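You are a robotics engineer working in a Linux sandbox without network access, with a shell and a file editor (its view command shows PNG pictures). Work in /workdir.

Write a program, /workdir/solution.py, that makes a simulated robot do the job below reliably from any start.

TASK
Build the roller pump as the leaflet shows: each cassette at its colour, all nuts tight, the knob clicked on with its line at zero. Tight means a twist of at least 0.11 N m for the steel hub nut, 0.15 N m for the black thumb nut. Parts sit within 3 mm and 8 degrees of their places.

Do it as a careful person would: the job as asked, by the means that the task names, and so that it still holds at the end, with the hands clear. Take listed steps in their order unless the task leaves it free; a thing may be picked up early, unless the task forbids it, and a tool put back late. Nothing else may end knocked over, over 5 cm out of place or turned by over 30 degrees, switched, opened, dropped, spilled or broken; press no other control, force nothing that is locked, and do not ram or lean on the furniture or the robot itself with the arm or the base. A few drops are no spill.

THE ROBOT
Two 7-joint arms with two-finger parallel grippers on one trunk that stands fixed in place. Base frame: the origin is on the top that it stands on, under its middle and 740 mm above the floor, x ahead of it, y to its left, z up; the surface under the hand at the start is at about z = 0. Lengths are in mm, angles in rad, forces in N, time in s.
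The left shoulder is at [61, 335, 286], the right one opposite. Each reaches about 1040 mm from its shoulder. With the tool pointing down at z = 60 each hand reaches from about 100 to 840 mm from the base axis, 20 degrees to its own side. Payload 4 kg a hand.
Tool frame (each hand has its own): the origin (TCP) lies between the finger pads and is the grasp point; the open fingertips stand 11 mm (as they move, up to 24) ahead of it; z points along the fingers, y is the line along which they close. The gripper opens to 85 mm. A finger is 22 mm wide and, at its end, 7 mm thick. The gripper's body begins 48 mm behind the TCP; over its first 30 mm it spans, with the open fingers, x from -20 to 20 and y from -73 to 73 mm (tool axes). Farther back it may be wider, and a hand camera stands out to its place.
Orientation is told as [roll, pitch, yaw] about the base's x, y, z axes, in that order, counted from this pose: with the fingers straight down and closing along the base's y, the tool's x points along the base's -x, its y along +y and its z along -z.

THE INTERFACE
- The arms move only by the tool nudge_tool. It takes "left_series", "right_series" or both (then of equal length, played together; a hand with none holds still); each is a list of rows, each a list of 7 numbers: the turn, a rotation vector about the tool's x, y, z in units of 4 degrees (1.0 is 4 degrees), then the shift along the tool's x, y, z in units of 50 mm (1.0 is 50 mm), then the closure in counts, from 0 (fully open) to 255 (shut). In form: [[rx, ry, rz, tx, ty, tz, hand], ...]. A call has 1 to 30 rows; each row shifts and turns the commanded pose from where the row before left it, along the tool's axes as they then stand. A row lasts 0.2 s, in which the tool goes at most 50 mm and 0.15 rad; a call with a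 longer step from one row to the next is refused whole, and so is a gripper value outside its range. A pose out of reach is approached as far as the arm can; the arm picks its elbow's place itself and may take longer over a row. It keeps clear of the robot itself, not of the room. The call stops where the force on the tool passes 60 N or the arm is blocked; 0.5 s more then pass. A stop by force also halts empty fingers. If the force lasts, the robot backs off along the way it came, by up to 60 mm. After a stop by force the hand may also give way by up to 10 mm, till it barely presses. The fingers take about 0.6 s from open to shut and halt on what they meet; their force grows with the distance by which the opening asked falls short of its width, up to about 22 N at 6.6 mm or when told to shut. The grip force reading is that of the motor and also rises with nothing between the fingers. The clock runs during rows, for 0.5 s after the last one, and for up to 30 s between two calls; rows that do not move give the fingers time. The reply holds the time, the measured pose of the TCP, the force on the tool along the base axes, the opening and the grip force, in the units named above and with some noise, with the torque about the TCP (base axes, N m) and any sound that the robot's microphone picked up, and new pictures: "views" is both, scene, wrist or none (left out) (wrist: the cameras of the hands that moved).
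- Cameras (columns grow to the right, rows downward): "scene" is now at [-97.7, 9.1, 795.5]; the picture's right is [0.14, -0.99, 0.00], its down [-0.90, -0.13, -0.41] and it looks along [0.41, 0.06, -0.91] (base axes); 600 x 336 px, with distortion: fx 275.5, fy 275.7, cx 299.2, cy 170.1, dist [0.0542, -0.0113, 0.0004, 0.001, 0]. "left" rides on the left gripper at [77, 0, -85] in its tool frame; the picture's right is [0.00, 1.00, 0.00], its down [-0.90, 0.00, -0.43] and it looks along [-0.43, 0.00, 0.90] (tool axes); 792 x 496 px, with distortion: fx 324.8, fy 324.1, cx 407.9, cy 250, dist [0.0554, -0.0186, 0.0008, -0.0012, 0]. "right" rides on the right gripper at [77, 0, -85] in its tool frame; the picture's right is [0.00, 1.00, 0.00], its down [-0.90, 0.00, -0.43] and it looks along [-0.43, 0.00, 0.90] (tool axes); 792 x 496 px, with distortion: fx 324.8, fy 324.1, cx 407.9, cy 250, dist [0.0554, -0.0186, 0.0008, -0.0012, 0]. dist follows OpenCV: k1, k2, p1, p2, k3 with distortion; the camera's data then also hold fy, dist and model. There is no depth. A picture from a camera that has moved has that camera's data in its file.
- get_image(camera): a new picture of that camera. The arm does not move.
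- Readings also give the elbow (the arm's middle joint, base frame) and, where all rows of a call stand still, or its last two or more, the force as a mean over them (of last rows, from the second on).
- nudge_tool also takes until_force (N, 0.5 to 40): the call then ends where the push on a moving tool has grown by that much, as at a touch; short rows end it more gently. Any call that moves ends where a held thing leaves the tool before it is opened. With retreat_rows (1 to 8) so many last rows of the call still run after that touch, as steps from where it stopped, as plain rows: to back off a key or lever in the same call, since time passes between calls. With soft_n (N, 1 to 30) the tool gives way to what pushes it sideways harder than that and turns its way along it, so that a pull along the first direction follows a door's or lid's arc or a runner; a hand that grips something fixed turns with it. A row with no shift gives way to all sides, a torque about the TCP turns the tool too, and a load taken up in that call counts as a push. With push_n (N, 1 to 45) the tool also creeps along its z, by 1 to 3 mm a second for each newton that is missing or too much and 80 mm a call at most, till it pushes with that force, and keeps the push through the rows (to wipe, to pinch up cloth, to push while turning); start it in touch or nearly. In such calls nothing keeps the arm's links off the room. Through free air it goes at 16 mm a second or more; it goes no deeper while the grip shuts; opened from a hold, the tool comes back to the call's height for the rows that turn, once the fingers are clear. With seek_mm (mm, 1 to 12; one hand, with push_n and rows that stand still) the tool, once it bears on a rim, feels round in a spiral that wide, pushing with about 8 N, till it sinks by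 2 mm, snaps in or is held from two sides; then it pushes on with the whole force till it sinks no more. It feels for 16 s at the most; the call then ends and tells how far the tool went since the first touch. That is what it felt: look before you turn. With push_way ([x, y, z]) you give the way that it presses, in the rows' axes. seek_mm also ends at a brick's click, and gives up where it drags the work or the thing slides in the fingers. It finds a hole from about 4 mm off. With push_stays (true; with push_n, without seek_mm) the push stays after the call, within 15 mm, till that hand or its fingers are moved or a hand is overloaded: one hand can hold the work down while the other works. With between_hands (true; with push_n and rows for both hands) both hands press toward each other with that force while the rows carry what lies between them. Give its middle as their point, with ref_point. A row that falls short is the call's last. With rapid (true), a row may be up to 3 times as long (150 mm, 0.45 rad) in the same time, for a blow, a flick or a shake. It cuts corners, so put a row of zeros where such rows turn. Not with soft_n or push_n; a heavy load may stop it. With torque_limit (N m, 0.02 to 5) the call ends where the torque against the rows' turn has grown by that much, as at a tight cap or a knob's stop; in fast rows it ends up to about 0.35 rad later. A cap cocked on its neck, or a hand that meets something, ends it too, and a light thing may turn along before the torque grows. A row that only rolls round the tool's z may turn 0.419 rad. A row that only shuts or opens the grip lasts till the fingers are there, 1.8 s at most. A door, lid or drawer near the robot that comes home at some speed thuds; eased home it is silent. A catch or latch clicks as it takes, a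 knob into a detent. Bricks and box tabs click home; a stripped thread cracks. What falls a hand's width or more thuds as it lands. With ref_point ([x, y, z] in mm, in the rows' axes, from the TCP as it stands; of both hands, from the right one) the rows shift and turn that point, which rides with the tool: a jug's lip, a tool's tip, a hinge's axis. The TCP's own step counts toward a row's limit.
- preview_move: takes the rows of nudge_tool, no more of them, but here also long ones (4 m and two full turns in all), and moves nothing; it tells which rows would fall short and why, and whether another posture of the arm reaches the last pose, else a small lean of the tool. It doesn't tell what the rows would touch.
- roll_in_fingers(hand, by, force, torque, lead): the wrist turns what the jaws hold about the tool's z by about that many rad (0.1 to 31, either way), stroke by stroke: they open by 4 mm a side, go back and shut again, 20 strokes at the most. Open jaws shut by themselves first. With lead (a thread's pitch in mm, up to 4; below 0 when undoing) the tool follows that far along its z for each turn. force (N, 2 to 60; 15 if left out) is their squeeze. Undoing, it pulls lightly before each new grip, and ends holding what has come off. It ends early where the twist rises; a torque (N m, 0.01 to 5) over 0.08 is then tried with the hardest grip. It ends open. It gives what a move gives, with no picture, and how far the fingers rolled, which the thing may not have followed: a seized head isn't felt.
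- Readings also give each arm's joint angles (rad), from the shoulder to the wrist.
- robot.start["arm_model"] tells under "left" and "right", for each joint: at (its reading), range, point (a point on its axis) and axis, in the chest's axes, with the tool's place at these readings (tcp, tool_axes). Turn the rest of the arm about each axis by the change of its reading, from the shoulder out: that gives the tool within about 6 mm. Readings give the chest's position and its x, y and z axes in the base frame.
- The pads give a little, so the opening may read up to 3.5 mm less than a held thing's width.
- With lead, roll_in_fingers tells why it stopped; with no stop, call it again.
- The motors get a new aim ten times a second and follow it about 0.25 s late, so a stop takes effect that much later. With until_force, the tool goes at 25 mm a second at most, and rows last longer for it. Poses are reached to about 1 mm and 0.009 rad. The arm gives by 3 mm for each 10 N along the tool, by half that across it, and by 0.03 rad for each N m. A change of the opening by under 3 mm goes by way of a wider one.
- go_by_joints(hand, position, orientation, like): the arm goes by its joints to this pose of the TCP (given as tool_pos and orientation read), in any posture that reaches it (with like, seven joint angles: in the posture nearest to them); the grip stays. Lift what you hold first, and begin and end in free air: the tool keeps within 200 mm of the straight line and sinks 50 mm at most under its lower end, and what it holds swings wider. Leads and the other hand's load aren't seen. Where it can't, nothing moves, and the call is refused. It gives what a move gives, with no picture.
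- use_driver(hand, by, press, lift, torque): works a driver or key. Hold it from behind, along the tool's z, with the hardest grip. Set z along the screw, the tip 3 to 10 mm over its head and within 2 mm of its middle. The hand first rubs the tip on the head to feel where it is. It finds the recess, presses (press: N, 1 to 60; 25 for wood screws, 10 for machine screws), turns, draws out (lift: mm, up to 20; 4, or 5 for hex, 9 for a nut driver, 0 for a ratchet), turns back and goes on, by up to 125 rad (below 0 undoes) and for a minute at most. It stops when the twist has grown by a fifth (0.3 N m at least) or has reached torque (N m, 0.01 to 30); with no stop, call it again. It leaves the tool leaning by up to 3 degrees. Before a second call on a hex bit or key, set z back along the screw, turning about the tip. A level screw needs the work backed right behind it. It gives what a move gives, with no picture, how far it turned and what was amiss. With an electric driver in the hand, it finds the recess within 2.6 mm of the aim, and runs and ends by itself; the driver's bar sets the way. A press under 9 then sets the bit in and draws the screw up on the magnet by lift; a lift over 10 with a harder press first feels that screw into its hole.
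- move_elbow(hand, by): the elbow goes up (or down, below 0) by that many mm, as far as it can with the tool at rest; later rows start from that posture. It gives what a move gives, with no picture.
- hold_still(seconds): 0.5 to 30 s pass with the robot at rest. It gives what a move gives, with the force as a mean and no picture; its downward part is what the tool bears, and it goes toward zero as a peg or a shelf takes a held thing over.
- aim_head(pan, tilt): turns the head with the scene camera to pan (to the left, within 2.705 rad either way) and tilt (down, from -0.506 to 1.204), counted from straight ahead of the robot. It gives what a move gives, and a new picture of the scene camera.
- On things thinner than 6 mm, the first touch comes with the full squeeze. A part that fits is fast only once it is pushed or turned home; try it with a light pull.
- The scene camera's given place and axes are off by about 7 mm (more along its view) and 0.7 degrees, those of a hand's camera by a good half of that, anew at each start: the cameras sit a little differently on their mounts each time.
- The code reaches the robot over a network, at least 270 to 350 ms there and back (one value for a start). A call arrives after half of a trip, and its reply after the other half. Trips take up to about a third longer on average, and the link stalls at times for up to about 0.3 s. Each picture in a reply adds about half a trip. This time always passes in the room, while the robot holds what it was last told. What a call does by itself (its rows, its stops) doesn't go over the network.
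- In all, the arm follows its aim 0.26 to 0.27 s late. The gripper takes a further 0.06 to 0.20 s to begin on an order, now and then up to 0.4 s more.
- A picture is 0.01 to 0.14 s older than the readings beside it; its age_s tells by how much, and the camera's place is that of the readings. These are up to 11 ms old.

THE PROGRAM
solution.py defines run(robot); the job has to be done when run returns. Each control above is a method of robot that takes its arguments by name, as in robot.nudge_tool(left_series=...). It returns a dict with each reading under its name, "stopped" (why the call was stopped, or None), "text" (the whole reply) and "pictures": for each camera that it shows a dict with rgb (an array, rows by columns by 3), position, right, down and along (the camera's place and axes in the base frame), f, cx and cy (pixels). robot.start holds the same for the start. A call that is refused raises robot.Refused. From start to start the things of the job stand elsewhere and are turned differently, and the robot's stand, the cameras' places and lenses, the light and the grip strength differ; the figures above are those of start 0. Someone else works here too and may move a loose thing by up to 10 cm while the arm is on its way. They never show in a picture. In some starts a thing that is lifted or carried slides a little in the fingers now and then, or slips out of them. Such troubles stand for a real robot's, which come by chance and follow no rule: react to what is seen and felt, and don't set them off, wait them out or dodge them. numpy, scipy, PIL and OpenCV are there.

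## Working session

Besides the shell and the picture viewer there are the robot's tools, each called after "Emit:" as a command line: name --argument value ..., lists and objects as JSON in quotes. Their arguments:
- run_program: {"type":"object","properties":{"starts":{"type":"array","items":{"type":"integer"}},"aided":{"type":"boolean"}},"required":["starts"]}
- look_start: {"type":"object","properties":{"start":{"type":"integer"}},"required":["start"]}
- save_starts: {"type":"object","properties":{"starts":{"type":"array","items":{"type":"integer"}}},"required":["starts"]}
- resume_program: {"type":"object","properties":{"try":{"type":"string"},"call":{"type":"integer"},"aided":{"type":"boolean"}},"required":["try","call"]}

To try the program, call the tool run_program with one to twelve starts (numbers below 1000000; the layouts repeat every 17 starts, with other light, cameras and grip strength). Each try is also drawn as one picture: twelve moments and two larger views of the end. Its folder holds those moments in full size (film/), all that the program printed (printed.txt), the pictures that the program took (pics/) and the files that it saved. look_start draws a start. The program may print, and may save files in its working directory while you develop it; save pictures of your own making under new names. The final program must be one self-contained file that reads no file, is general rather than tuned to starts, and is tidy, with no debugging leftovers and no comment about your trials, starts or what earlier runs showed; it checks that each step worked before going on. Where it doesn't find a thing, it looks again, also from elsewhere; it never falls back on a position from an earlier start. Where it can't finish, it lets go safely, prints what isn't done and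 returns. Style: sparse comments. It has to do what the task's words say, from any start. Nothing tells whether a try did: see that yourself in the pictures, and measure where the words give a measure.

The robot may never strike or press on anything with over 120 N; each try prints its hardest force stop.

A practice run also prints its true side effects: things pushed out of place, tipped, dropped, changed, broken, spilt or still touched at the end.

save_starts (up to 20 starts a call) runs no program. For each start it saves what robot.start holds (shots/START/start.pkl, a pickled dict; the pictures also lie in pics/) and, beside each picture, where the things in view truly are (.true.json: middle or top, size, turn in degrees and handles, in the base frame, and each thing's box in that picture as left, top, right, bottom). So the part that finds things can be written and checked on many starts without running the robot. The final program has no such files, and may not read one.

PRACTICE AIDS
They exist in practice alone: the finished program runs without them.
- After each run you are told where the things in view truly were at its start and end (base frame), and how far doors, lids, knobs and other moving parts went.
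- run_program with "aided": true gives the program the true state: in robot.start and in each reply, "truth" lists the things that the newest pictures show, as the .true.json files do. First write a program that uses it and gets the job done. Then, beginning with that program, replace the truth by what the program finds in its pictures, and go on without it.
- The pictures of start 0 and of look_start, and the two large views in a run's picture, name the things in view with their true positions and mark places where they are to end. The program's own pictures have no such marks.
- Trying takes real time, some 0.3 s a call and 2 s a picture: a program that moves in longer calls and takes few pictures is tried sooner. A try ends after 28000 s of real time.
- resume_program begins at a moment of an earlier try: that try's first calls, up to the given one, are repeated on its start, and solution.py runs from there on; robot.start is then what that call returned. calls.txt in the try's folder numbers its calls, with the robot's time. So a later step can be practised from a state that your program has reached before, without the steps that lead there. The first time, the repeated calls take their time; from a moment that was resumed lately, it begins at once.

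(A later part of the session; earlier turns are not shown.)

```bash
cd /workdir/dev; cat p5_plan.py
```

```text
# ---------------------------------------------------------------- planning

HOVER = 105.0
SPREAD = 13.0
RELEASE = 6.0
LEANS = np.radians([0, 12, -12, 24, -24, 36, -36, 48, -48])


class Grasp:
    """A way for a hand to take a part; tool is given in the part's frame."""

    def __init__(self, worth, arm, part, width, tool, landing=None):
        self.worth, self.arm, self.part, self.width, self.tool, self.landing = worth, arm, part, width, tool, landing

    @property
    def goal(self):
        return self.part.pose * self.tool


def best_first(grasps):
    return sorted(grasps, key=lambda grasp: -grasp.worth)


def up_to(bound, values):
    """The values as far as the first that reaches the bound."""
    taken = []
    for value in values:
        taken.append(value)
        if value >= bound:
            break
    return taken


class Bench:
    """What is where, and which poses and ways are free."""

    def __init__(self, arms):
        self.arms = arms
        self.steps = leaflet_steps()
        self.seats = sum(self.steps, [])
        self.loose, self.failed, self.used = [], [], []
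        self.table = self.drive = self.leaflet = self.rest = None
        self.walls = NOTHING
        self.rotor_turn = 0.0

    def other(self, arm):
        return self.arms[arm.side > 0]

    def place_of(self, seat):
        turned = self.rotor_turn if seat.kind in (ROTOR, ROLLER, PLATE) else 0.0
        return self.drive * Pose.level(0, 0, 0, turned) * seat.pose

    def open_seats(self, kind):
        return [seat for seat in self.seats if seat.kind is kind and not seat.filled]

    def mounted(self):
        return [Part(seat.kind, self.place_of(seat)) for seat in self.seats if seat.filled]

    # What is where

    def missing(self):
        """The kinds of which a part is neither on the drive nor known to lie somewhere."""
        return [kind for kind in KINDS if len(self.open_seats(kind)) > sum(p.kind.upright is kind for p in self.loose)]

    def vacant(self, spot):
        points = np.vstack([*(part.points for part in self.loose), *(self.place_of(seat).pos for seat in self.seats)])
        return np.linalg.norm(points[:, :2] - spot[:2], axis=1).min() > 6

    def on_table(self, spot):
        return (np.all(np.abs(spot[:2] - self.table.mean(0)) < np.ptp(self.table, axis=0) / 2 - 32)
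                and all(norm((spot - base)[:2]) > 61 for base in [0 * UP, *(arm.shoulder for arm in self.arms)]))

    def add(self, part):
        """Takes note of a part; if all of its kind were accounted for, the nearest is the one that has moved."""
        if part.kind.upright not in self.missing():
            self.loose.remove(min((p for p in self.loose if p.kind.upright is part.kind.upright),
                                  key=lambda p: norm(p.pose.pos - part.pose.pos)))
        self.loose.append(part)
        if part.kind is GUARD and abs(part.pose.pos[2] - GUARD.rest) < 0.1:
            if not self.rest or norm(part.pose.pos - self.rest.pos) > 35:
                self.rest = part.pose.raised(-GUARD.rest)

    def beside(self, part):
        """The loose parts that lie close to this one."""
        near = cKDTree(part.points[:, :2])
        return [other for other in self.loose if other is not part and near.query(other.points[:, :2])[0].min() < 40]

    def chart(self, views):
        return Chart(views, self.screens(), self.table)

    def place_leaflet(self, views):
        known, self.leaflet = self.leaflet, None
        pose, confirmed = find_leaflet(self.chart(views))
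        self.leaflet = pose if confirmed or not known else known

    def take_stock(self, views):
        """Adds the upright parts that the views show."""
        chart = self.chart(views)
        for kind in self.missing():
            for pose in search(chart, kind, 14):
                if self.vacant(pose.pos):
                    self.add(Part(kind, pose))
                if kind not in self.missing():
                    break

    def ledges(self):
        """Spots all over the deck and over the broad faces of what is mounted."""
        bodies = [(part.pose, part.kind.body) for part in self.mounted() if part.kind.radius > 20]
        for pose, body in [(self.drive, DRIVE_BODY), *bodies]:
            levels, counts = np.unique(-body[:, 2], return_counts=True)
            for x, y in 26 * np.unique(np.round(0.9 * body[:, :2] / 26), axis=0):
                yield pose.out([x, y, -levels[counts.argmax()]])

    def suspects(self, views, on_drive=False):
        """Missing parts that the views may show, as (match, part), the likeliest first."""
        chart, found = self.chart(views), []
        for kind in self.missing():
            spots = (spot for spot in chart.spots(kind) if self.on_table(spot) and self.vacant(spot))
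            for spot in self.ledges() if on_drive else islice(spots, 5):
                near = chart.best_views(kind, spot)
                if near:
                    reach = 13 if on_drive else 0.5 * kind.face_radius + 5
                    part, edges, colour = identify(near, kind, spot, chart.screens, reach)
                    if self.vacant(part.pose.pos):
                        found.append((edges * min(1, 0.5 + 5 * colour), part))
        return sorted(found, key=lambda suspect: -suspect[0])

    def obstacles(self, arm, without=None):
        """Points on everything that this arm must keep off, but for one part."""
        points = [TRUNK_BODY, self.walls, arm.column, self.other(arm).column, self.other(arm).parked_links()]
        fixed = [(self.drive, DRIVE_BODY), (self.rest, REST_BODY),
                 (self.leaflet, LEAFLET_BODY) if self.leaflet else (Pose([0, 0, 0]), UNSEEN_BODY)]
        points += [pose.out(body) for pose, body in fixed if pose]
        return np.vstack(points + [part.points for part in self.loose + self.mounted() if part is not without])

    def screens(self):
        """Boxes round the big things that can hide a part."""
        boxes = [(Pose([0, 0, 22]), [50, 50, 24]), (Pose([-10, 0, 105]), [92, 26, 20]),
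                 (Pose([-35, 0, 370]), [40, 24, 330])]
        boxes += [(Pose.level(*arm.shoulder[:2], 170, yaw), [47, 28, 175])
                  for arm in self.arms for yaw in (0, TAU / 6, TAU / 3)]
        if self.drive:
            boxes.append((self.drive * Pose([-17, 0, -30]), [76, 81, 31]))
        if self.leaflet:
            boxes += [(self.leaflet * Pose([80, 0, 131], turn([0, np.pi / 6, 0])), [6, 213, 158]),
                      (self.leaflet * Pose([98, 0, 10]), [100, 213, 14])]
        return boxes

    def mounted_screens(self):
        boxes = [(part.pose, part.kind.body[np.abs(part.kind.body[:, 1]) <= 28])
                 for part in self.mounted() if part.kind is not GUARD]
        return [(pose * Pose((body.min(0) + body.max(0)) / 2), np.ptp(body, axis=0) / 2) for pose, body in boxes]

    # Where a hand can go

    def blind(self, arm, part, tool):
        """The share of the part's top that the camera cannot see from this pose."""
        eye = (tool * arm.camera.mount).pos
        return hidden(eye, part.pose.out(part.kind.top), self.screens()).mean()

    def viewpoints(self, part, first):
        """Poses for a near look at a part, each from another side, as (arm, pose)."""
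        found = []
        for arm in self.arms:
            points = self.obstacles(arm)
            for yaw, lean, back in product(AROUND[::2], (0, 0.35, -0.35, 0.7), (95, 190)):
                tool = Pose(part.pose.pos, attitude(yaw) @ turn([0, lean, 0])).backed(back + part.kind.height)
                roll = abs(arm.twist(tool) - np.pi)
                if arm.spare_reach(tool) > 10 and roll < 2.4 and clearance(tool, 85, points) > 25:
                    cost = (30 * self.blind(arm, part, tool) + 6 * abs(lean) + back / 25 + 0.7 * roll
                            + 4 * (arm is not first) + 5 * (arm.bends(tool)[0] < 0.03))
                    found.append((cost, arm, tool))
        sides = []
        for _, arm, tool in sorted(found, key=lambda option: option[0]):
            side = (tool * arm.camera.mount).pos - part.pose.pos
            if all(side @ other < 0.87 * norm(side) for other in sides):
                sides.append(side / norm(side))
                yield arm, tool

    def room(self, arm, tool, width, spread, points):
        """How well the hand fits at a pose and on its way there; below 0 it does not."""
        roll, hover = abs(arm.twist(tool) - np.pi), tool.backed(HOVER)
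        margins = [min(map(arm.spare_reach, (tool, hover, hover.lifted(195)))) / 2, (np.pi - 0.5 - roll) * 25]
        points = points[np.linalg.norm(points[:, :2] - tool.pos[:2], axis=1) < 420]
        for back, opening in ((0, width + spread), (0, width), (45, width + spread), (HOVER, width + spread)):
            if min(margins) < 0:
                break
            margins.append(clearance(tool.backed(back), opening, points) - 2)
        return min(*margins, 15) - 0.2 * roll * (min(margins) > 1)

    def feasible(self, part, ways):
        """Those of the ways (worth, width, tool, landing) that a hand has room for, as grasps."""
        grasps = []
        for arm in self.arms:
            points = self.obstacles(arm, part)
            for worth, width, tool, landing in ways:
                goal = part.pose * tool
                room = self.room(arm, goal, width, SPREAD, points)
                failures = sum(norm(goal.pos - bad.pos) < 8 and norm(goal.axes - bad.axes) < 0.45
                               for bad in self.failed)
                if room >= 0 and failures < 2:
                    blind = sum(self.blind(arm, part, goal.backed(back)) for back in (20, HOVER))
                    worth += min(room, 10) + 0.1 * room - 4 * blind - 8 * failures - norm(goal.pos - arm.shoulder) / 150
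                    grasps.append(Grasp(worth, arm, part, width, tool, landing))
        return best_first(grasps)

    def seating(self, arm, seat, width, tool):
        """The room at a seat, and the part's pose there that gives the most."""
        points, place = self.obstacles(arm), self.place_of(seat)
        turns = np.arange(0, TAU - 0.01, seat.kind.period or TAU / 24)
        if not seat.kind.period:
            turns = turns - yaw_and_lean(tool.axes)[0]
        rooms = [self.room(arm, place * Pose.level(0, 0, 0, t) * tool, width, RELEASE, points) for t in turns]
        return max(rooms), place * Pose.level(0, 0, 0, turns[np.argmax(rooms)])

    def mountings(self, part):
        """Grasps with which an upright part can also be put on its seat."""
        kind, seat = part.kind, self.open_seats(part.kind)[0]
        ways = [(-3 * rank, grip.width, grip.tool(turned), None)
                for rank, grip in enumerate(kind.grips[:2 if kind is GUARD else 1]) for turned in grip.turns]
        grasps, rooms = [], {}
        for grasp in self.feasible(part, ways):
            key = grasp.arm, round(yaw_and_lean(grasp.tool.axes)[0] % kind.period, 2) if kind.period else 0
            if key not in rooms:
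                rooms[key] = self.seating(grasp.arm, seat, grasp.width, grasp.tool)[0]
            if rooms[key] >= 0:
                grasp.worth += min(rooms[key], 6)
                grasps.append(grasp)
        return best_first(grasps)

    def rightings(self, part):
        """Grasps with which a part that has tipped over, or a sheet that lies aslant, can be set down better."""
        lie, roll = part.kind, np.arcsin(part.pose.axes[2, 1])
        if lie not in KINDS:
            ways = [(worth, lie.width, Pose.level(0, 0, 0, yaw) * tool, lie.landing(by, -about_z(yaw)[:, 1]))
                    for yaw in lie.yaws[::2] for worth, tool, by in lie.righting_grasps]
            return self.feasible(part, ways)
        if abs(roll) < 0.05:
            return []
        low_edge = Pose([0, -np.sign(roll) * lie.waist[0] / 2, 0])
        steeper = low_edge * Pose([0, 0, 0], turn([-0.7 * roll, 0, 0])) * low_edge.inverse()
        ways = [(-abs(grip.x) / 20, grip.width, steeper * grip.tool(turned).raised(1.5), lie.landing(roll, (1, 0, 0)))
                for grip in lie.grips[1:] for turned in grip.turns]
        return self.feasible(part, ways)

    def movings(self, part):
        """Any grasps, also with a leaning hand, with which a part can be taken elsewhere."""
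        kind, ways = part.kind, []
        for (rank, grip), yaw, lean in product(enumerate(kind.grips), kind.yaws[:12:2], LEANS):
            for turned in np.add(grip.turns, yaw):
                worth = -6 * abs(lean) - 3 * bool(rank)
                ways.append((worth, grip.width, grip.tool(turned, lean), None))
                if 0 < abs(lean) < 0.7 and kind.radius < 20:
                    ways.append((worth - 8, grip.width, grip.flush(turned, lean, kind.body), None))
        return self.feasible(part, ways)

    def supposing(self, part, pose, grasps):
        """What grasps a part would allow if it lay in another pose."""
        part.pose, pose = pose, part.pose
        found, part.pose = grasps(part), pose
        return found

    def slidings(self, part):
        """Ways to slide a hemmed-in part with shut fingers to where it can be gripped, as (arm, pose, shift)."""
        top = np.array([*part.pose.out(part.kind.middle)[:2], part.points[:, 2].max()])
        points = {arm: self.obstacles(arm, part) for arm in self.arms}
        near = cKDTree(points[self.arms[0]])

        def gaps(shift):
            return near.query(part.points + shift)[0]

        shifts = [length * about_z(angle)[0] for length in (50, 100, 150, 200) for angle in steps(0, TAU, 0.1)]
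        shifts = [shift for shift in shifts if self.on_table(top + shift) and all(
            np.mean(gaps(t * shift) < 5) < np.mean(gaps(0) < 5) + 0.03 for t in steps(0, 1, 10 / norm(shift)))]
        for shift in sorted(shifts, key=lambda shift: norm(shift) / 15 - np.minimum(gaps(shift), 30).mean())[:40:2]:
            if self.supposing(part, Pose(part.pose.pos + shift, part.pose.axes), self.movings):
                for lean, arm, yaw in product(LEANS[:5], self.arms, AROUND[::2]):
                    lowest_edge = Pose([-11 * np.sign(lean), 0, tip_reach(0)])
                    tool = Pose(top, attitude(yaw) @ turn([0, lean, 0])) * lowest_edge.inverse()
                    way = (Pose(tool.pos + t * shift, tool.axes) for t in steps(0, 1, 0.25))
                    if all(self.room(arm, pose, 0, 0, points[arm]) > 2 for pose in way):
                        yield arm, tool, shift

    def free_places(self, grasp):
        """Poses in which a part held so can be set down, the nearest first."""
        part, landing = grasp.part, grasp.landing or Pose([0, 0, 0])
        tips = (landing * grasp.tool).out([[x, 0, tip_reach(grasp.width)] for x in (-11, 11)])
        landing = landing.raised(max(0.0, 1.3 - tips[:, 2].min()))
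        points = self.obstacles(grasp.arm, part)
        low = points[points[:, 2] < 200, :2]
        spots = level_grid(self.table.mean(0), np.ptp(self.table, axis=0) / 2 - 200, 25)[..., :2].reshape(-1, 2)
        for spot in sorted(spots, key=lambda s: norm(s - part.pose.pos[:2])):
            if (275 < min(norm(spot - arm.shoulder[:2]) for arm in self.arms) < 600
                    and all(norm(spot - old) > 70 for kind, old in self.used if kind is part.kind)
                    and np.linalg.norm(low - spot, axis=1).min() > part.kind.radius + 45):
                for turned in np.radians([0, 30, -30, 60, -60, 90, -90, 135, -135, 180]):
                    pose = Pose.level(*spot, 0, part.pose.yaw + turned) * landing
                    if self.room(grasp.arm, pose * grasp.tool, grasp.width, SPREAD, points) > 7:
                        yield pose

    def handy_places(self, grasp):
        """Free places from which the part could be mounted or turned over, the nearest first."""
        part, pose = grasp.part, grasp.part.pose
        onward = self.mountings if part.kind in KINDS else self.rightings
        for place in islice(self.free_places(grasp), 0, 90, 3):
            if (norm(place.pos - pose.pos) + 100 * norm(place.axes - pose.axes) > 20
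                    and self.supposing(part, Pose.level(*place.pos[:2], 0, place.yaw), onward)):
                yield place

    def route(self, arm, goal, without=None):
        """The stops of the easiest way to goal, and its risk: under 1 it is good, over 2 it is not free."""
        points, start = self.obstacles(arm, without), arm.pose
        room, load = cKDTree(points), arm.load.kind.radius if arm.load else 0.0
        if clearance(goal, 0, points) < 1:
            return [goal], np.inf
        ends = [(pose.pos, clearance(pose, arm.width, points, load) - 3) for pose in (start, goal)]

        def squeeze(pose):
            """The hand may come as close as it is at an end of the way, but only near that end."""
            need = min(22, *(gap + norm((pose.pos - end)[:2]) / 5 for end, gap in ends))
            return max(0, 2 * (need - clearance(pose, arm.width, points, load)) / max(1, need - 4),
                       -(arm.spare_reach(pose) + 6) / 9)

        ways = [[goal]] + [[start.lifted(z), goal.lifted(z), goal] for z in (195, 260, 350)]
        for z, azimuth, radius in product((195, 350), range(-100, 101, 25), (270, 350, 430)):
            via = arm.at(azimuth, radius, z, np.degrees(arm.twist(start) + arm.twist(goal)) / 2)
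            ways.append([start.lifted(z), via, goal.lifted(z), goal])
        given, best, weighed = arm.linkage.strain(arm.joints, room), ([goal], np.inf), 0
        for way in sorted(ways, key=lambda w: sum(norm(a.pos - b.pos) for a, b in zip([start] + w, w))):
            way = [b for a, b in zip([start] + way, way) if norm(a.pos - b.pos) > 1 or b is goal]
            poses, bound = arm.track(way, step=30), min(best[1], 2)
            hand = up_to(bound, map(squeeze, poses))
            if hand[-1] >= bound:
                continue
            strains = (arm.linkage.strain(joints, room) for joints, _ in arm.linkage.foresee(arm.joints, poses))
            links = up_to(bound, (strain * (strain > given + 0.1) for strain in strains))
            weighed += 1
            if links[-1] < bound:
                best = way, max(hand + links)
            if best[1] < min(1, max(hand[-1], links[-1]) + 0.03) and best[0] is way or best[1] < 2 and weighed > 7:
                break
        return best

    def can_carry(self, grasp, place):
        """Whether the arm has good ways to a part, from there to a place, and home again."""
        goal, room = place * grasp.tool, cKDTree(self.obstacles(grasp.arm, grasp.part))
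        legs = [(None, grasp.goal.backed(HOVER), grasp.goal, grasp.goal.raised(12).backed(HOVER - 12)),
                (grasp.part, goal.raised(90), goal, goal.backed(45).raised(60)), (None, grasp.arm.parking)]
        for roughly in (True, False):
            arm = copy(grasp.arm)
            arm.width = grasp.width + SPREAD
            for load, first, *onward in legs[bool(arm.load):]:
                arm.load = load
                way, risk = ([first], 0) if roughly else self.route(arm, first, load)
                arm.suppose(way)
                if risk >= 1 or any(arm.linkage.strain(joints, room) >= 1 for joints in arm.suppose(onward)):
                    return False
        return True
```

```bash
cd /workdir/dev; sed -n 1,300p p6_job.py
```

```text
# ---------------------------------------------------------------- the job

# Places to look from, for the left and the right hand: azimuth, radius and twist.
LOOKOUTS = ([(-10, 420, 30), (-55, 320, 180), (0, 320, 180)],
            [(-10, 400, 30), (-45, 320, 180), (10, 320, 180), (55, 320, 180)])
MORE_LOOKOUTS = ([(-40, 330, 100), (-40, 330, 260), (-72, 320, 130), (20, 320, 200)],
                 [(40, 330, 260), (40, 330, 100), (72, 320, 230), (-30, 330, 260), (-80, 320, 180)])
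# Turns at which to try a plate that bears on the pins.
TWISTS = np.outer(0.04 * np.arange(1, 7), [1, -1]).ravel()
TRIES = 8


class Job:
    def __init__(self, robot):
        self.robot = robot
        self.arms = [Arm(robot, 'left'), Arm(robot, 'right')]
        self.bench = Bench(self.arms)
        self.last_arm = self.arms[0]
        self.begun, self.inspected = None, []
        self.search_due = self.drive_lost = self.leaflet_in_doubt = False

    def build(self):
        self.persist(self.survey)
        checkpoint(self, 'surveyed')  #D
        for step in self.bench.steps:
            while not all(seat.filled for seat in step):
                self.persist(self.mount, step)
                checkpoint(self, 'seat %d' % (sum(s.filled for s in self.bench.seats) - 1))  #D

    def persist(self, action, *arguments):
        for attempt in range(TRIES):
            self.leaflet_in_doubt = attempt in (2, 5)
            try:
                return action(*arguments)
            except (Trouble, self.robot.Refused) as trouble:
                print(f'Trying again: {trouble}')
                report(self)  #D
                self.search_due = True
                self.get_clear(self.last_arm)
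        raise Stuck('too many tries')

    def get_clear(self, arm):
        """Lifts a hand clear of the work, with its load if it still has it."""
        arm.play(arm.still(2))
        if arm.width < 5:
            arm.load = None
        if not arm.load:
            arm.jaws(arm.width + RELEASE)
        if arm.pose.pos[2] < 190:
            points = self.bench.obstacles(arm)
            ways = [arm.pose.raised] if arm.load else [arm.pose.raised, arm.pose.backed]
            out = max(ways, key=lambda way: min(clearance(way(by), arm.width, points) for by in (20, 40, 60)))(60)
            arm.play(arm.rows(arm.track([out, out.lifted(150)], 20)))

    def withdraw(self):
        """Sets down what a hand still holds, and takes both hands out of the way."""
        for arm in self.last_arm, self.bench.other(self.last_arm):
            for action in (self.set_down, self.lower_and_open, self.park):
                try:
                    if arm.load or action == self.park:
                        action(arm)
                except (Trouble, self.robot.Refused) as trouble:
                    print(f'While letting go: {trouble}')
                    self.get_clear(arm)

    def lower_and_open(self, arm):
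        arm.feel(arm.pose.raised(-arm.pose.pos[2]), 4, step=10)
        self.release(arm)
        self.get_clear(arm)

    # Moving and looking

    def travel(self, arm, goal):
        self.last_arm = arm
        way, risk = self.bench.route(arm, goal)
        if risk > 0.5: dbg('risk', risk, arm.joints)  #D
        if risk >= 2:
            raise Trouble(f'no free way for the {arm.name} hand')
        arm.move(*way, step=35 if arm.load else 45)

    def park(self, arm):
        if not arm.parked:
            if not arm.load:
                arm.aim_jaws(85)
            self.travel(arm, arm.haven)
            self.limber(arm)

    def limber(self, arm):
        """Takes an arm out of a wound or swung posture."""
        if arm.wound and not arm.load:
            self.travel(arm, arm.haven)
            if arm.wound:
                arm.unwind()
                dbg('unwound', arm.joints, arm.pose.pos)  #D
        if arm.linkage.swing(arm.joints) > Linkage.SLIGHT_SWING:
            arm.lift_elbow()

    def go(self, arm, goal):
        self.park(self.bench.other(arm))
        if arm.flipped:
            self.limber(arm)
        self.travel(arm, goal)

    def lookouts(self, table):
        return [(arm, arm.at(azimuth, radius, 315, twist))
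                for arm, rows in zip(self.arms, table) for azimuth, radius, twist in rows if not arm.load]

    def look_from(self, places):
        for arm, pose in places:
            try:
                arm.aim_jaws(85)
                self.go(arm, pose)
            except Trouble as trouble:
                print(f'No look from there: {trouble}')
                self.get_clear(self.last_arm)
                continue
            yield arm.look()

    def look_at(self, part, count):
        return list(islice(self.look_from(islice(self.bench.viewpoints(part, self.last_arm), count + 2)), count))

    def survey(self):
        bench = self.bench
        for arm in self.arms:
            if arm.pose.pos[2] < 315:
                arm.move(arm.pose.lifted(325))
            self.limber(arm)
        views = list(self.look_from(self.lookouts(LOOKOUTS)))
        more = self.look_from(self.lookouts(MORE_LOOKOUTS))
        while True:
            bench.leaflet, bench.drive = None, find_drive(views)
            bench.table = find_table(views, bench.screens())
            if bench.drive:
                bench.place_leaflet(views)
            if bench.leaflet:
                break
            views.append(next(more, None))
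            if not views[-1]:
                raise Trouble('the drive or the leaflet is not in sight')
        bench.walls = walls(bench.table)
        views += self.calibrate(views)
        bench.place_leaflet(views)
        bench.take_stock(views)
        while bench.missing() and (view := next(more, None)):
            dbg('still missing', [kind.name for kind in bench.missing()])  #D
            views.append(view)
            bench.take_stock(views)

    def calibrate(self, far):
        """Finds the drive's pose and the cameras' errors on their mounts from near views of its marks; gives these."""
        bench, near = self.bench, []
        middle = Pose(bench.drive.out([-2, 0, 0]), attitude(0))
        for arm, twist in product(self.arms[::-1], np.radians([250, 160, 70])):
            axes = attitude(arm.azimuth(middle) - twist)
            self.go(arm, Pose(middle.pos - axes @ [-40, 0, 92], axes))
            near.append(arm.look())

        def pose_in(x, view):
            error = x[3:9] if view.camera is self.arms[0].camera else x[9:]
            return (view.tool * camera_mount(error)).inverse() * bench.drive * Pose.level(x[0], x[1], 0, x[2])

        # Only far views tell a camera's roll from the drive's turn.
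        x = np.zeros(15)
        for views, roll, reaches in ((near, 0.002, [24, 16, 14, 8, 4, 2, 2]), (near + far, 0.01, [9, 6, 4, 3, 2, 2])):
            x, share = fit_outline(views, lambda eye: MARK_OUTLINE, pose_in, np.zeros(15),
                                   [5, 5, 0.03, *[6, 6, 6, 0.01, 0.01, roll] * 2], reaches, x)
            dbg('calibrated', x, share)  #D
            if share < 0.65:
                raise Trouble('the drive does not show where it was')
        for arm, error in zip(self.arms, x[3:].reshape(2, 6)):
            arm.camera.mount = camera_mount(error)
        bench.drive = bench.drive * Pose.level(x[0], x[1], 0, x[2])
        return near

    def find_drive_again(self):
        for view in self.look_from(self.lookouts(LOOKOUTS) + self.lookouts(MORE_LOOKOUTS)):
            rough = find_drive([view])
            if rough:
                pose, share = fit_level([view], lambda eye: MARK_OUTLINE, rough)
                if share > 0.45:
                    self.bench.drive, self.drive_lost = pose, False
                    return
        raise Trouble('the drive is not in sight')

    def inspect(self, guess):
        """Looks from two sides at a place where a part may lie, and takes note of how it does."""
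        bench, kind = self.bench, guess.kind.upright
        views, screens = self.look_at(guess, 2), bench.screens()
        if not views:
            return
        floor = guess.points[:, 2].min()
        spot = np.array([*guess.pose.pos[:2], floor * (floor > DECK / 2)])
        self.inspected.append(spot)
        rivals = [k for k in LOOK_ALIKES if bench.open_seats(k)] if kind in LOOK_ALIKES else [kind]
        fits = [identify(views, rival, spot, screens, 5 + kind.face_radius / 2) for rival in rivals]
        worth = [edges * colour ** 0.25 * (1.2 if part.kind.upright is kind else 1) for part, edges, colour in fits]
        part, edges, colour = fits[np.argmax(worth)]
        there = edges > 0.3 and colour > 0.03
        if part.kind in KINDS:
            part.pose, sharp, colour = locate(views, part.kind, part.pose, screens, 2)
            there = sharp > 0.85 * part.kind.sure and colour > 0.1
            dbg('  upright', sharp, colour)  #D
        dbg('inspected', kind.name, part.kind.name, part.kind.upright.lies.index(part.kind), part.pose.pos, np.degrees(part.pose.yaw), edges, colour, there)  #D
        if there and bench.vacant(part.pose.pos):
            bench.add(part)

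    def suspects(self):
        """Where missing parts seem to lie, seen from round the hand, from over the drive and from all round."""
        bench, arm, views = self.bench, self.last_arm, []
        below = Pose([*arm.pose.pos[:2], 250], attitude(0))
        near = [Pose(below.pos, attitude(arm.azimuth(below) - twist)) * Pose([20, 0, 0])
                for twist in np.radians([180, 270, 90])]
        near = [(arm, pose) for pose in near
                if arm.spare_reach(pose) > 0 and clearance(pose, 85, bench.obstacles(arm)) > 20]
        wide = sorted(self.lookouts(LOOKOUTS), key=lambda place: place[0] is not arm)
        rounds = [near, wide, self.lookouts(MORE_LOOKOUTS)]
        rounds.insert(1 if norm((below.pos - bench.drive.pos)[:2]) < 160 else 2, None)
        for places in rounds:
            if places is None:
                over = self.look_at(Part(ROTOR, bench.drive.raised(POST_TOP)), 2)
                yield from (part for match, part in bench.suspects(over, on_drive=True)[:3] if match > 0.25)
                continue
            for view in self.look_from(places):
                views.append(view)
                yield from (part for match, part in bench.suspects(views)[:2] if match > 0.3)
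        yield from (part for _, part in bench.suspects(views)[:4])

    def find_missing(self, patience):
        """Inspects the likely places, but none that has had that many looks already."""
        self.search_due, earlier = False, len(self.inspected)
        for part in self.suspects():
            looks = [norm((part.pose.pos - spot)[:2]) < 8 for spot in self.inspected]
            if part.kind.upright in self.bench.missing() and sum(looks) < patience and not any(looks[earlier:]):
                dbg('suspect', part.kind.name, part.pose.pos)  #D
                self.inspect(part)
                if not self.bench.missing():
                    break

    # Taking and setting down

    def sight(self, arm, part, close):
        """Corrects the pose of a loose part by a new picture."""
        view, screens, kind = arm.look(), self.bench.screens(), part.kind
        if self.bench.blind(arm, part, view.tool) > 0.5:
            return
        if close:
            pose, share = fit_level([view], kind.outline, part.pose, screens)
            there = share > (0.5 if kind in KINDS else 0.3)
            dbg('close', pose.pos - part.pose.pos, np.degrees(pose.yaw - part.pose.yaw), share)  #D
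        else:
            pose, edges, colour = locate([view], kind, part.pose, screens, 6)
            there = edges > 0.85 * kind.sure and (colour > 0.05 or kind not in KINDS)
            dbg('sight', pose.pos - part.pose.pos, np.degrees(pose.yaw - part.pose.yaw), edges, colour)  #D
        if not there:
            self.bench.loose.remove(part)
            raise Trouble(f'the {kind.name} is not where it was')
        change, part.pose = part.pose.inverse() * pose, pose
        if norm(change.pos) > 5 or abs(change.yaw) > 0.2:
            raise Trouble(f'the {kind.name} does not lie as it seemed to')

    def pick(self, grasp):
        arm, part, name = grasp.arm, grasp.part, grasp.part.kind.name
        dbg('pick', name, part.kind.upright.lies.index(part.kind), part.pose.pos, arm.name, grasp.worth, grasp.width, np.degrees(yaw_and_lean(grasp.goal.axes)[1]), np.degrees(arm.twist(grasp.goal)))  #D
        self.bench.failed.append(grasp.goal)  # until the part is in the hand
        arm.aim_jaws(grasp.width + SPREAD)
        self.go(arm, grasp.goal.backed(HOVER))
        self.sight(arm, part, close=False)
        nearest = grasp.tool.into(part.kind.body)[:, 2].min()
        arm.move(grasp.goal.backed(tip_reach(grasp.width) - nearest + 9))
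        self.sight(arm, part, close=True)
        if arm.feel(grasp.goal, 6, step=5):
            raise Trouble(f'the fingers met something at the {name}')
        arm.settle(grasp.goal, 0.8, 2)
        arm.jaws(0)
        self.bench.loose.remove(part)
        view = arm.look()
        dbg('shut', arm.width, arm.pose.into(grasp.goal.pos), arm.force)  #D
        if abs(arm.width - grasp.width) > 3.5:
            arm.jaws(grasp.width + SPREAD)
            raise Trouble(f'the {name} was not gripped')
        self.bench.failed.pop()
        arm.load = Load(part, view)
        lifted = arm.pose.raised(12 if arm.pose.axes[2, 2] < -0.6 else 50)
        arm.move(lifted, lifted.backed(HOVER - 12), step=25)

    def set_down(self, arm, place=None):
        """Puts the load at a place, or at the nearest free one, and takes note of how it lies then."""
        load = arm.load
        if not place:
            held = Grasp(0, arm, Part(load.kind, arm.pose * load.pose), load.width, load.pose.inverse())
            places = chain(self.bench.handy_places(held), islice(self.bench.free_places(held), 0, 60, 3))
            place = next((place for place in places if self.bench.can_carry(held, place)), None)
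            if not place:
                raise Trouble(f'no free place for the {load.kind.name}')
        self.go(arm, (place * load.pose.inverse()).raised(90))
        arm.move((place * load.pose.inverse()).raised(25))
        sure = load.kind in KINDS and load.follow(arm.look()) != 'unclear'
        goal = place * load.pose.inverse()
```

```bash
cd /workdir/dev; sed -n 300,600p p6_job.py; cat build.sh final.sh x7.py x11.py
```

```text
        goal = place * load.pose.inverse()
        arm.move(goal.raised(10))
        arm.feel(goal.raised(-6), 3, step=2)
        dbg('set down', place.pos, arm.pose.pos - goal.pos, arm.force)  #D
        part = Part(load.kind, Pose.level(*(arm.pose * load.pose).out(load.kind.middle)[:2], 0, place.yaw))
        part.pose = part.pose * Pose(-load.kind.middle * [1, 1, 0])
        sure = sure and abs(arm.pose.pos[2] - goal.pos[2]) < 3
        self.bench.used.append((load.kind, place.pos[:2]))
        arm.jaws(load.width + SPREAD)
        arm.load = None
        arm.move(arm.pose.backed(45), arm.pose.backed(45).raised(60), step=25)
        if sure:
            self.bench.add(part)
        else:
            self.search_due = True
            self.inspect(part)

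    def bring_out(self, part):
        """Turns a tipped part over, or takes an awkward one to where it is handier; tells whether it could."""
        bench = self.bench
        for grasp in chain(bench.rightings(part)[:16], islice(bench.movings(part), 20)):
            places = (islice(bench.free_places(grasp), 0, 45, 3) if grasp.landing
                      else islice(bench.handy_places(grasp), 3))
            for place in places:
                if bench.can_carry(grasp, place):
                    self.pick(grasp)
                    self.set_down(grasp.arm, place)
                    return True
        return False

    def slide_out(self, part):
        """Draws a part that no hand can grip along the table; tells whether it could."""
        for arm, tool, shift in islice(self.bench.slidings(part), 20):
            if self.bench.route(arm, tool.backed(HOVER))[1] < 1:
                dbg('slide', part.kind.name, arm.name, tool.pos, shift)  #D
                arm.aim_jaws(0)
                self.go(arm, tool.backed(HOVER))
                arm.move(tool.raised(10), step=25)
                self.bench.loose.remove(part)
                if arm.feel(tool.raised(-12), 3, step=2):
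                    arm.play(arm.rows(arm.track([Pose(arm.pose.pos + shift, arm.pose.axes)], 5)), push_n=5)
                dbg('slid', arm.pose.pos - tool.pos, arm.force)  #D
                arm.move(arm.pose.backed(HOVER), step=25)
                self.search_due = True
                self.inspect(Part(part.kind, Pose(part.pose.pos + shift, part.pose.axes)))
                return True
        return False

    def parts_for(self, kinds):
        bench = self.bench
        for patience in (2, 4, 0):
            parts = [part for part in bench.loose if part.kind.upright in kinds]
            if parts and not (self.search_due and bench.missing()):
                return parts
            if patience:
                self.find_missing(patience)
        raise Stuck(f'no {kinds[0].name} is to be found')

    def fetch(self, step):
        """Takes a part for one of a step's open seats; gives the hand and the seat."""
        bench, kinds = self.bench, [seat.kind for seat in step if not seat.filled]
        for _ in range(TRIES):
            parts = self.parts_for(kinds)
            self.limber(self.last_arm)
            upright = [part for part in parts if part.kind in kinds]
            for grasp in best_first(grasp for part in upright for grasp in bench.mountings(part)[:3]):
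                seat = bench.open_seats(grasp.part.kind)[0]
                if bench.can_carry(grasp, bench.seating(grasp.arm, seat, grasp.width, grasp.tool)[1]):
                    self.pick(grasp)
                    return grasp.arm, seat
            if not any(chain(map(self.bring_out, parts + bench.beside(parts[0])), map(self.slide_out, parts))):
                break
        raise Trouble(f'no hand can take the {kinds[0].name}')

    # Fitting

    def find_seats(self, view):
        """Corrects the poses of the drive and its rotor by a picture."""
        bench = self.bench
        pose, share = fit_level([view], lambda eye: MARK_OUTLINE, bench.drive, bench.mounted_screens(), 1.5)
        dbg('drive', (bench.drive.inverse() * pose).pos, np.degrees(pose.yaw), share)  #D
        if share < 0.3:
            self.drive_lost = True
            raise Trouble('the drive is not where it was')
        bench.drive = pose
        rotor, rollers, plate = bench.steps[:3]
        if rotor[0].filled and not plate[0].filled:
            place = bench.place_of(rotor[0])
            turned, share = fit_outline([view], lambda eye: filled_rotor_outline(eye, [s.filled for s in rollers]),
                                        lambda x, v: v.eye.inverse() * place * Pose.level(x[0], x[1], 0, x[2]),
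                                        np.zeros(3), [0.7, 0.7, 0.05], (4, 3, 2, 1.5))
            dbg('rotor', turned[:2], np.degrees(bench.rotor_turn + turned[2]), share)  #D
            if share > 0.4:
                bench.rotor_turn += turned[2]

    def seat_pose(self, arm, seat, width, tool):
        """The pose that a part held so is to have on its seat."""
        room, place = self.bench.seating(arm, seat, width, tool)
        if room < -1.5:
            raise Trouble(f'the {seat.kind.name} cannot be fitted as it is held')
        return place

    def line_up(self, arm, seat, place):
        """Brings the load to rest just over its post; gives the tool's pose with the load seated."""
        for _ in range(4):
            goal = place * arm.load.pose.inverse()
            arm.move(goal.raised(seat.entry + 12))
            arm.move(goal.raised(seat.entry + 3))
            arm.settle(goal.raised(seat.entry + 3))
            if arm.load.follow(arm.look()) == 'steady':
                return goal
            arm.move(arm.pose.raised(10))
        raise Trouble(f'the {seat.kind.name} does not sit steadily in the fingers')

    def push_home(self, arm, goal):
        """Lowers the load over its post; tells whether it came down on its seat."""
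        def height():
            return arm.pose.pos[2] - goal.pos[2]

        if not arm.feel(goal.raised(3), 6, step=3):
            arm.feel(goal.raised(-4), 4, step=1)
        dbg('felt', arm.pose.pos - goal.pos, arm.force)  #D
        if height() > 1.5:
            arm.play(arm.still(8), push_n=9)
            dbg('pushed {}', arm.pose.pos - goal.pos, arm.force)  #D
        for angle in TWISTS:
            if arm.load.kind is PLATE and 1.5 < height() < 6:
                arm.move(Pose(goal.pos + 8 * UP, about_z(angle) @ goal.axes))
                arm.play(arm.still(8), push_n=7)
                dbg('twisted', angle, arm.pose.pos - goal.pos, arm.force)  #D
        if height() > 1.5:
            arm.play(arm.still(2), push_n=9, seek_mm=3)
            dbg('pushed {seek}', arm.pose.pos - goal.pos, arm.force)  #D
        return -3.5 < height() < 1.5 and norm((arm.pose.pos - goal.pos)[:2]) < 3

    def start_thread(self, arm, seat, goal):
        """Sets a nut on its post and gives it a quarter turn under a light push."""
        if not arm.feel(goal.raised(seat.entry - 5), 4, step=1.5):
            return False
        dbg('felt', arm.pose.pos - goal.pos, arm.force)  #D
        post, start, arm.load = self.bench.place_of(seat), arm.pose, None
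        turning = [post * Pose.level(0, 0, 0, -0.14 * k) * post.inverse() * start for k in range(1, 13)]
        arm.play(arm.rows(turning), push_n=4)
        dbg('started', arm.pose.pos - goal.pos, arm.force)  #D
        return True

    def release(self, arm):
        arm.jaws(arm.width + RELEASE + 2 * (arm.width > 18))
        arm.load = None

    def put_on(self, arm, seat):
        load, arm.heard = arm.load, ''
        above = max(seat.entry, POST_TOP - seat.pose.pos[2]) + 28
        self.go(arm, (self.seat_pose(arm, seat, load.width, load.pose.inverse()) * load.pose.inverse()).raised(above))
        self.begun = arm, seat
        for _ in range(3):
            view = arm.look()
            if load.follow(view) == 'unclear':
                raise Trouble(f'the {seat.kind.name} does not show well in the fingers')
            self.find_seats(view)
            goal = self.line_up(arm, seat, self.seat_pose(arm, seat, load.width, load.pose.inverse()))
            if self.start_thread(arm, seat, goal) if seat.torque else self.push_home(arm, goal):
                self.release(arm)
                return
            arm.move(arm.pose.lifted(goal.pos[2] + above), step=15)
        raise Trouble(f'the {seat.kind.name} does not go on')

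    def tighten(self, arm, seat, rise):
        """Turns a nut that stands this high over its seat until the twist rises."""
        post = self.bench.place_of(seat).raised(rise)
        arm.settle(Pose(post.pos, about_z(yaw_and_lean(arm.pose.axes)[0])) * seat.kind.grips[0].tool(0), 0.6, 3)
        for _ in range(4):
            arm.note(self.robot.roll_in_fingers(hand=arm.name, by=2 * TAU, force=15, torque=seat.torque, lead=1.0))
            arm.aim_jaws(arm.width)
            dbg('rolled', arm.pose.pos - post.pos, arm.force, arm.width)  #D
            if 'torque asked for' in (arm.reply['stopped'] or ''):
                return
            if arm.reply['stopped']:
                break
        raise Trouble(f'the {seat.kind.name} does not get tight')

    def click_on(self, arm, seat):
        """Presses on the knob with shut fingers unless it has been heard to catch."""
        top = self.bench.place_of(seat).pos + (KNOB.height + tip_reach(0)) * UP
        for force in (8, 14, 20, None):
            if arm.heard.rfind('snap') > arm.heard.rfind('pop'):
                return
            if not force:
                raise Trouble('the knob does not click')
            arm.jaws(0)
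            arm.move(Pose(top + 10 * UP, attitude(yaw_and_lean(arm.pose.axes)[0])))
            arm.feel(arm.pose.raised(-20), force, step=1)
            dbg('pressed', arm.pose.pos - top, arm.force, arm.heard)  #D
            arm.move(arm.pose.raised(80))

    def on_post(self, views, seat, strictness):
        """The pose in which the views show a part on a seat's post, or None; its height shows only in several."""
        place = self.bench.place_of(seat)
        rises, within = ((0, 3.5, 7), 2.5) if len(views) > 1 else ((0,), 1.5)
        found = [locate(views, seat.kind, place.raised(rise), [], 1.5) for rise in rises]
        dbg('on post', *[((place.inverse() * p).pos, round(np.degrees((place.inverse() * p).yaw), 1), round(e, 2)) for p, e, _ in found])  #D
        pose, edges, _ = max(found, key=lambda fit: fit[1] - 0.04 * norm((fit[0].pos - place.pos) * [1, 1, 0.1]))
        return pose if edges > strictness * seat.kind.sure and norm((pose.pos - place.pos)[:2]) < within else None

    def sits_well(self, seat, pose):
        miss = pose and self.bench.place_of(seat).inverse() * pose
        return pose and miss.pos[2] < 3 and abs(wrap(miss.yaw, seat.kind.period or TAU)) < 0.12

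    def take_up_again(self):
        """After a mishap at a seat: the hand and the seat if the missing part is on a post, and how high."""
        bench, (arm, begun) = self.bench, self.begun
        if begun.kind in bench.missing():
            views = self.look_at(Part(begun.kind, bench.place_of(begun)), 2)
            for seat in bench.open_seats(begun.kind):
                pose = views and self.on_post(views, seat, 0.85)
                if pose and (seat.torque or self.sits_well(seat, pose)):
                    return arm, seat, pose.pos[2] - bench.place_of(seat).pos[2]
                if pose:
                    bench.add(Part(seat.kind, pose))
                    break
        self.begun = None
        return None

    def mount(self, step):
        """Fills one of a step's open seats."""
        bench = self.bench
        if self.leaflet_in_doubt:
            bench.place_leaflet(list(self.look_from(self.lookouts(LOOKOUTS))))
        for arm in self.arms:
            if arm.load:
                self.set_down(arm)
        if self.drive_lost:
            self.find_drive_again()
        again = self.begun and self.take_up_again()
        if again:
            arm, seat, rise = again
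            grip = seat.kind.grips[0]
            tool = grip.tool(grip.turns[0])
            goal = self.seat_pose(arm, seat, grip.width, tool).raised(rise) * tool
            arm.aim_jaws(grip.width + SPREAD)
            self.go(arm, goal.raised(90))
            if seat.torque and arm.feel(goal, 6, step=10):
                raise Trouble(f'the fingers met something at the {seat.kind.name}')
        else:
            arm, seat = self.fetch(step)
            self.put_on(arm, seat)
            rise = seat.entry - 0.5
        if seat.torque:
            self.tighten(arm, seat, rise)
        if seat.torque or not again:
            arm.move(arm.pose.raised(90))
        if seat.kind is KNOB:
            self.click_on(arm, seat)
        views = [arm.look()]
        if not self.sits_well(seat, self.on_post(views, seat, 0.6)):
            views += self.look_at(Part(seat.kind, bench.place_of(seat)), 2)
            if not self.sits_well(seat, self.on_post(views, seat, 0.6)):
                raise Trouble(f'the {seat.kind.name} does not sit well')
        seat.filled, self.begun = True, None


def run(robot):
    job = Job(robot)
    try:
        job.build()
    except (Stuck, robot.Refused) as reason:
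        print(f'Cannot go on: {reason}')
    finally:
        job.withdraw()
    undone = [seat.kind.name for seat in job.bench.seats if not seat.filled]
    print(f"Not fitted, or not tight: {', '.join(undone)}" if undone else 'The pump is built.')
#!/bin/bash
# build.sh experiment.py  -> dev solution
cd /workdir/dev
cat $(ls p[0-9]_*.py) dev_truth.py dev_tail.py $1 > ../solution.py
python -m pyflakes ../solution.py 2>/dev/null; python -c "import ast;ast.parse(open('/workdir/solution.py').read())"
#!/bin/bash
cd /workdir/dev
cat $(ls p[0-9]_*.py) | grep -v '#D$' > ../solution.py
python -m pyflakes ../solution.py; python -c "import ast;ast.parse(open('/workdir/solution.py').read())"


def experiment(robot):
    job = Job(robot)
    try:
        job.build()
    except (Stuck, robot.Refused) as stuck:
        say('Stuck:', stuck)
    job.withdraw()
    say('open:', [s.kind.name for s in job.bench.seats if not s.filled])


def experiment(robot):
    robot.start = {**robot.start, 'arm_model': pickle.load(open('/workdir/shots/11/start.pkl', 'rb'))['arm_model']}
    job = Job(robot)
    bench = job.bench
    stock = bench.take_stock

    def take_stock(views):
        for seat in bench.seats[:6]: seat.filled = True
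        stock(views)
    bench.take_stock = take_stock
    job.persist(job.survey)
    checkpoint(job, 'surveyed')
    dbg('loose', [(p.kind.name, p.pose.pos) for p in bench.loose])
    try:
        job.persist(job.mount, bench.steps[3])
    except Stuck as stuck:
        say('Stuck:', stuck)
    job.withdraw()
    say('open:', [s.kind.name for s in job.bench.seats if not s.filled])
```

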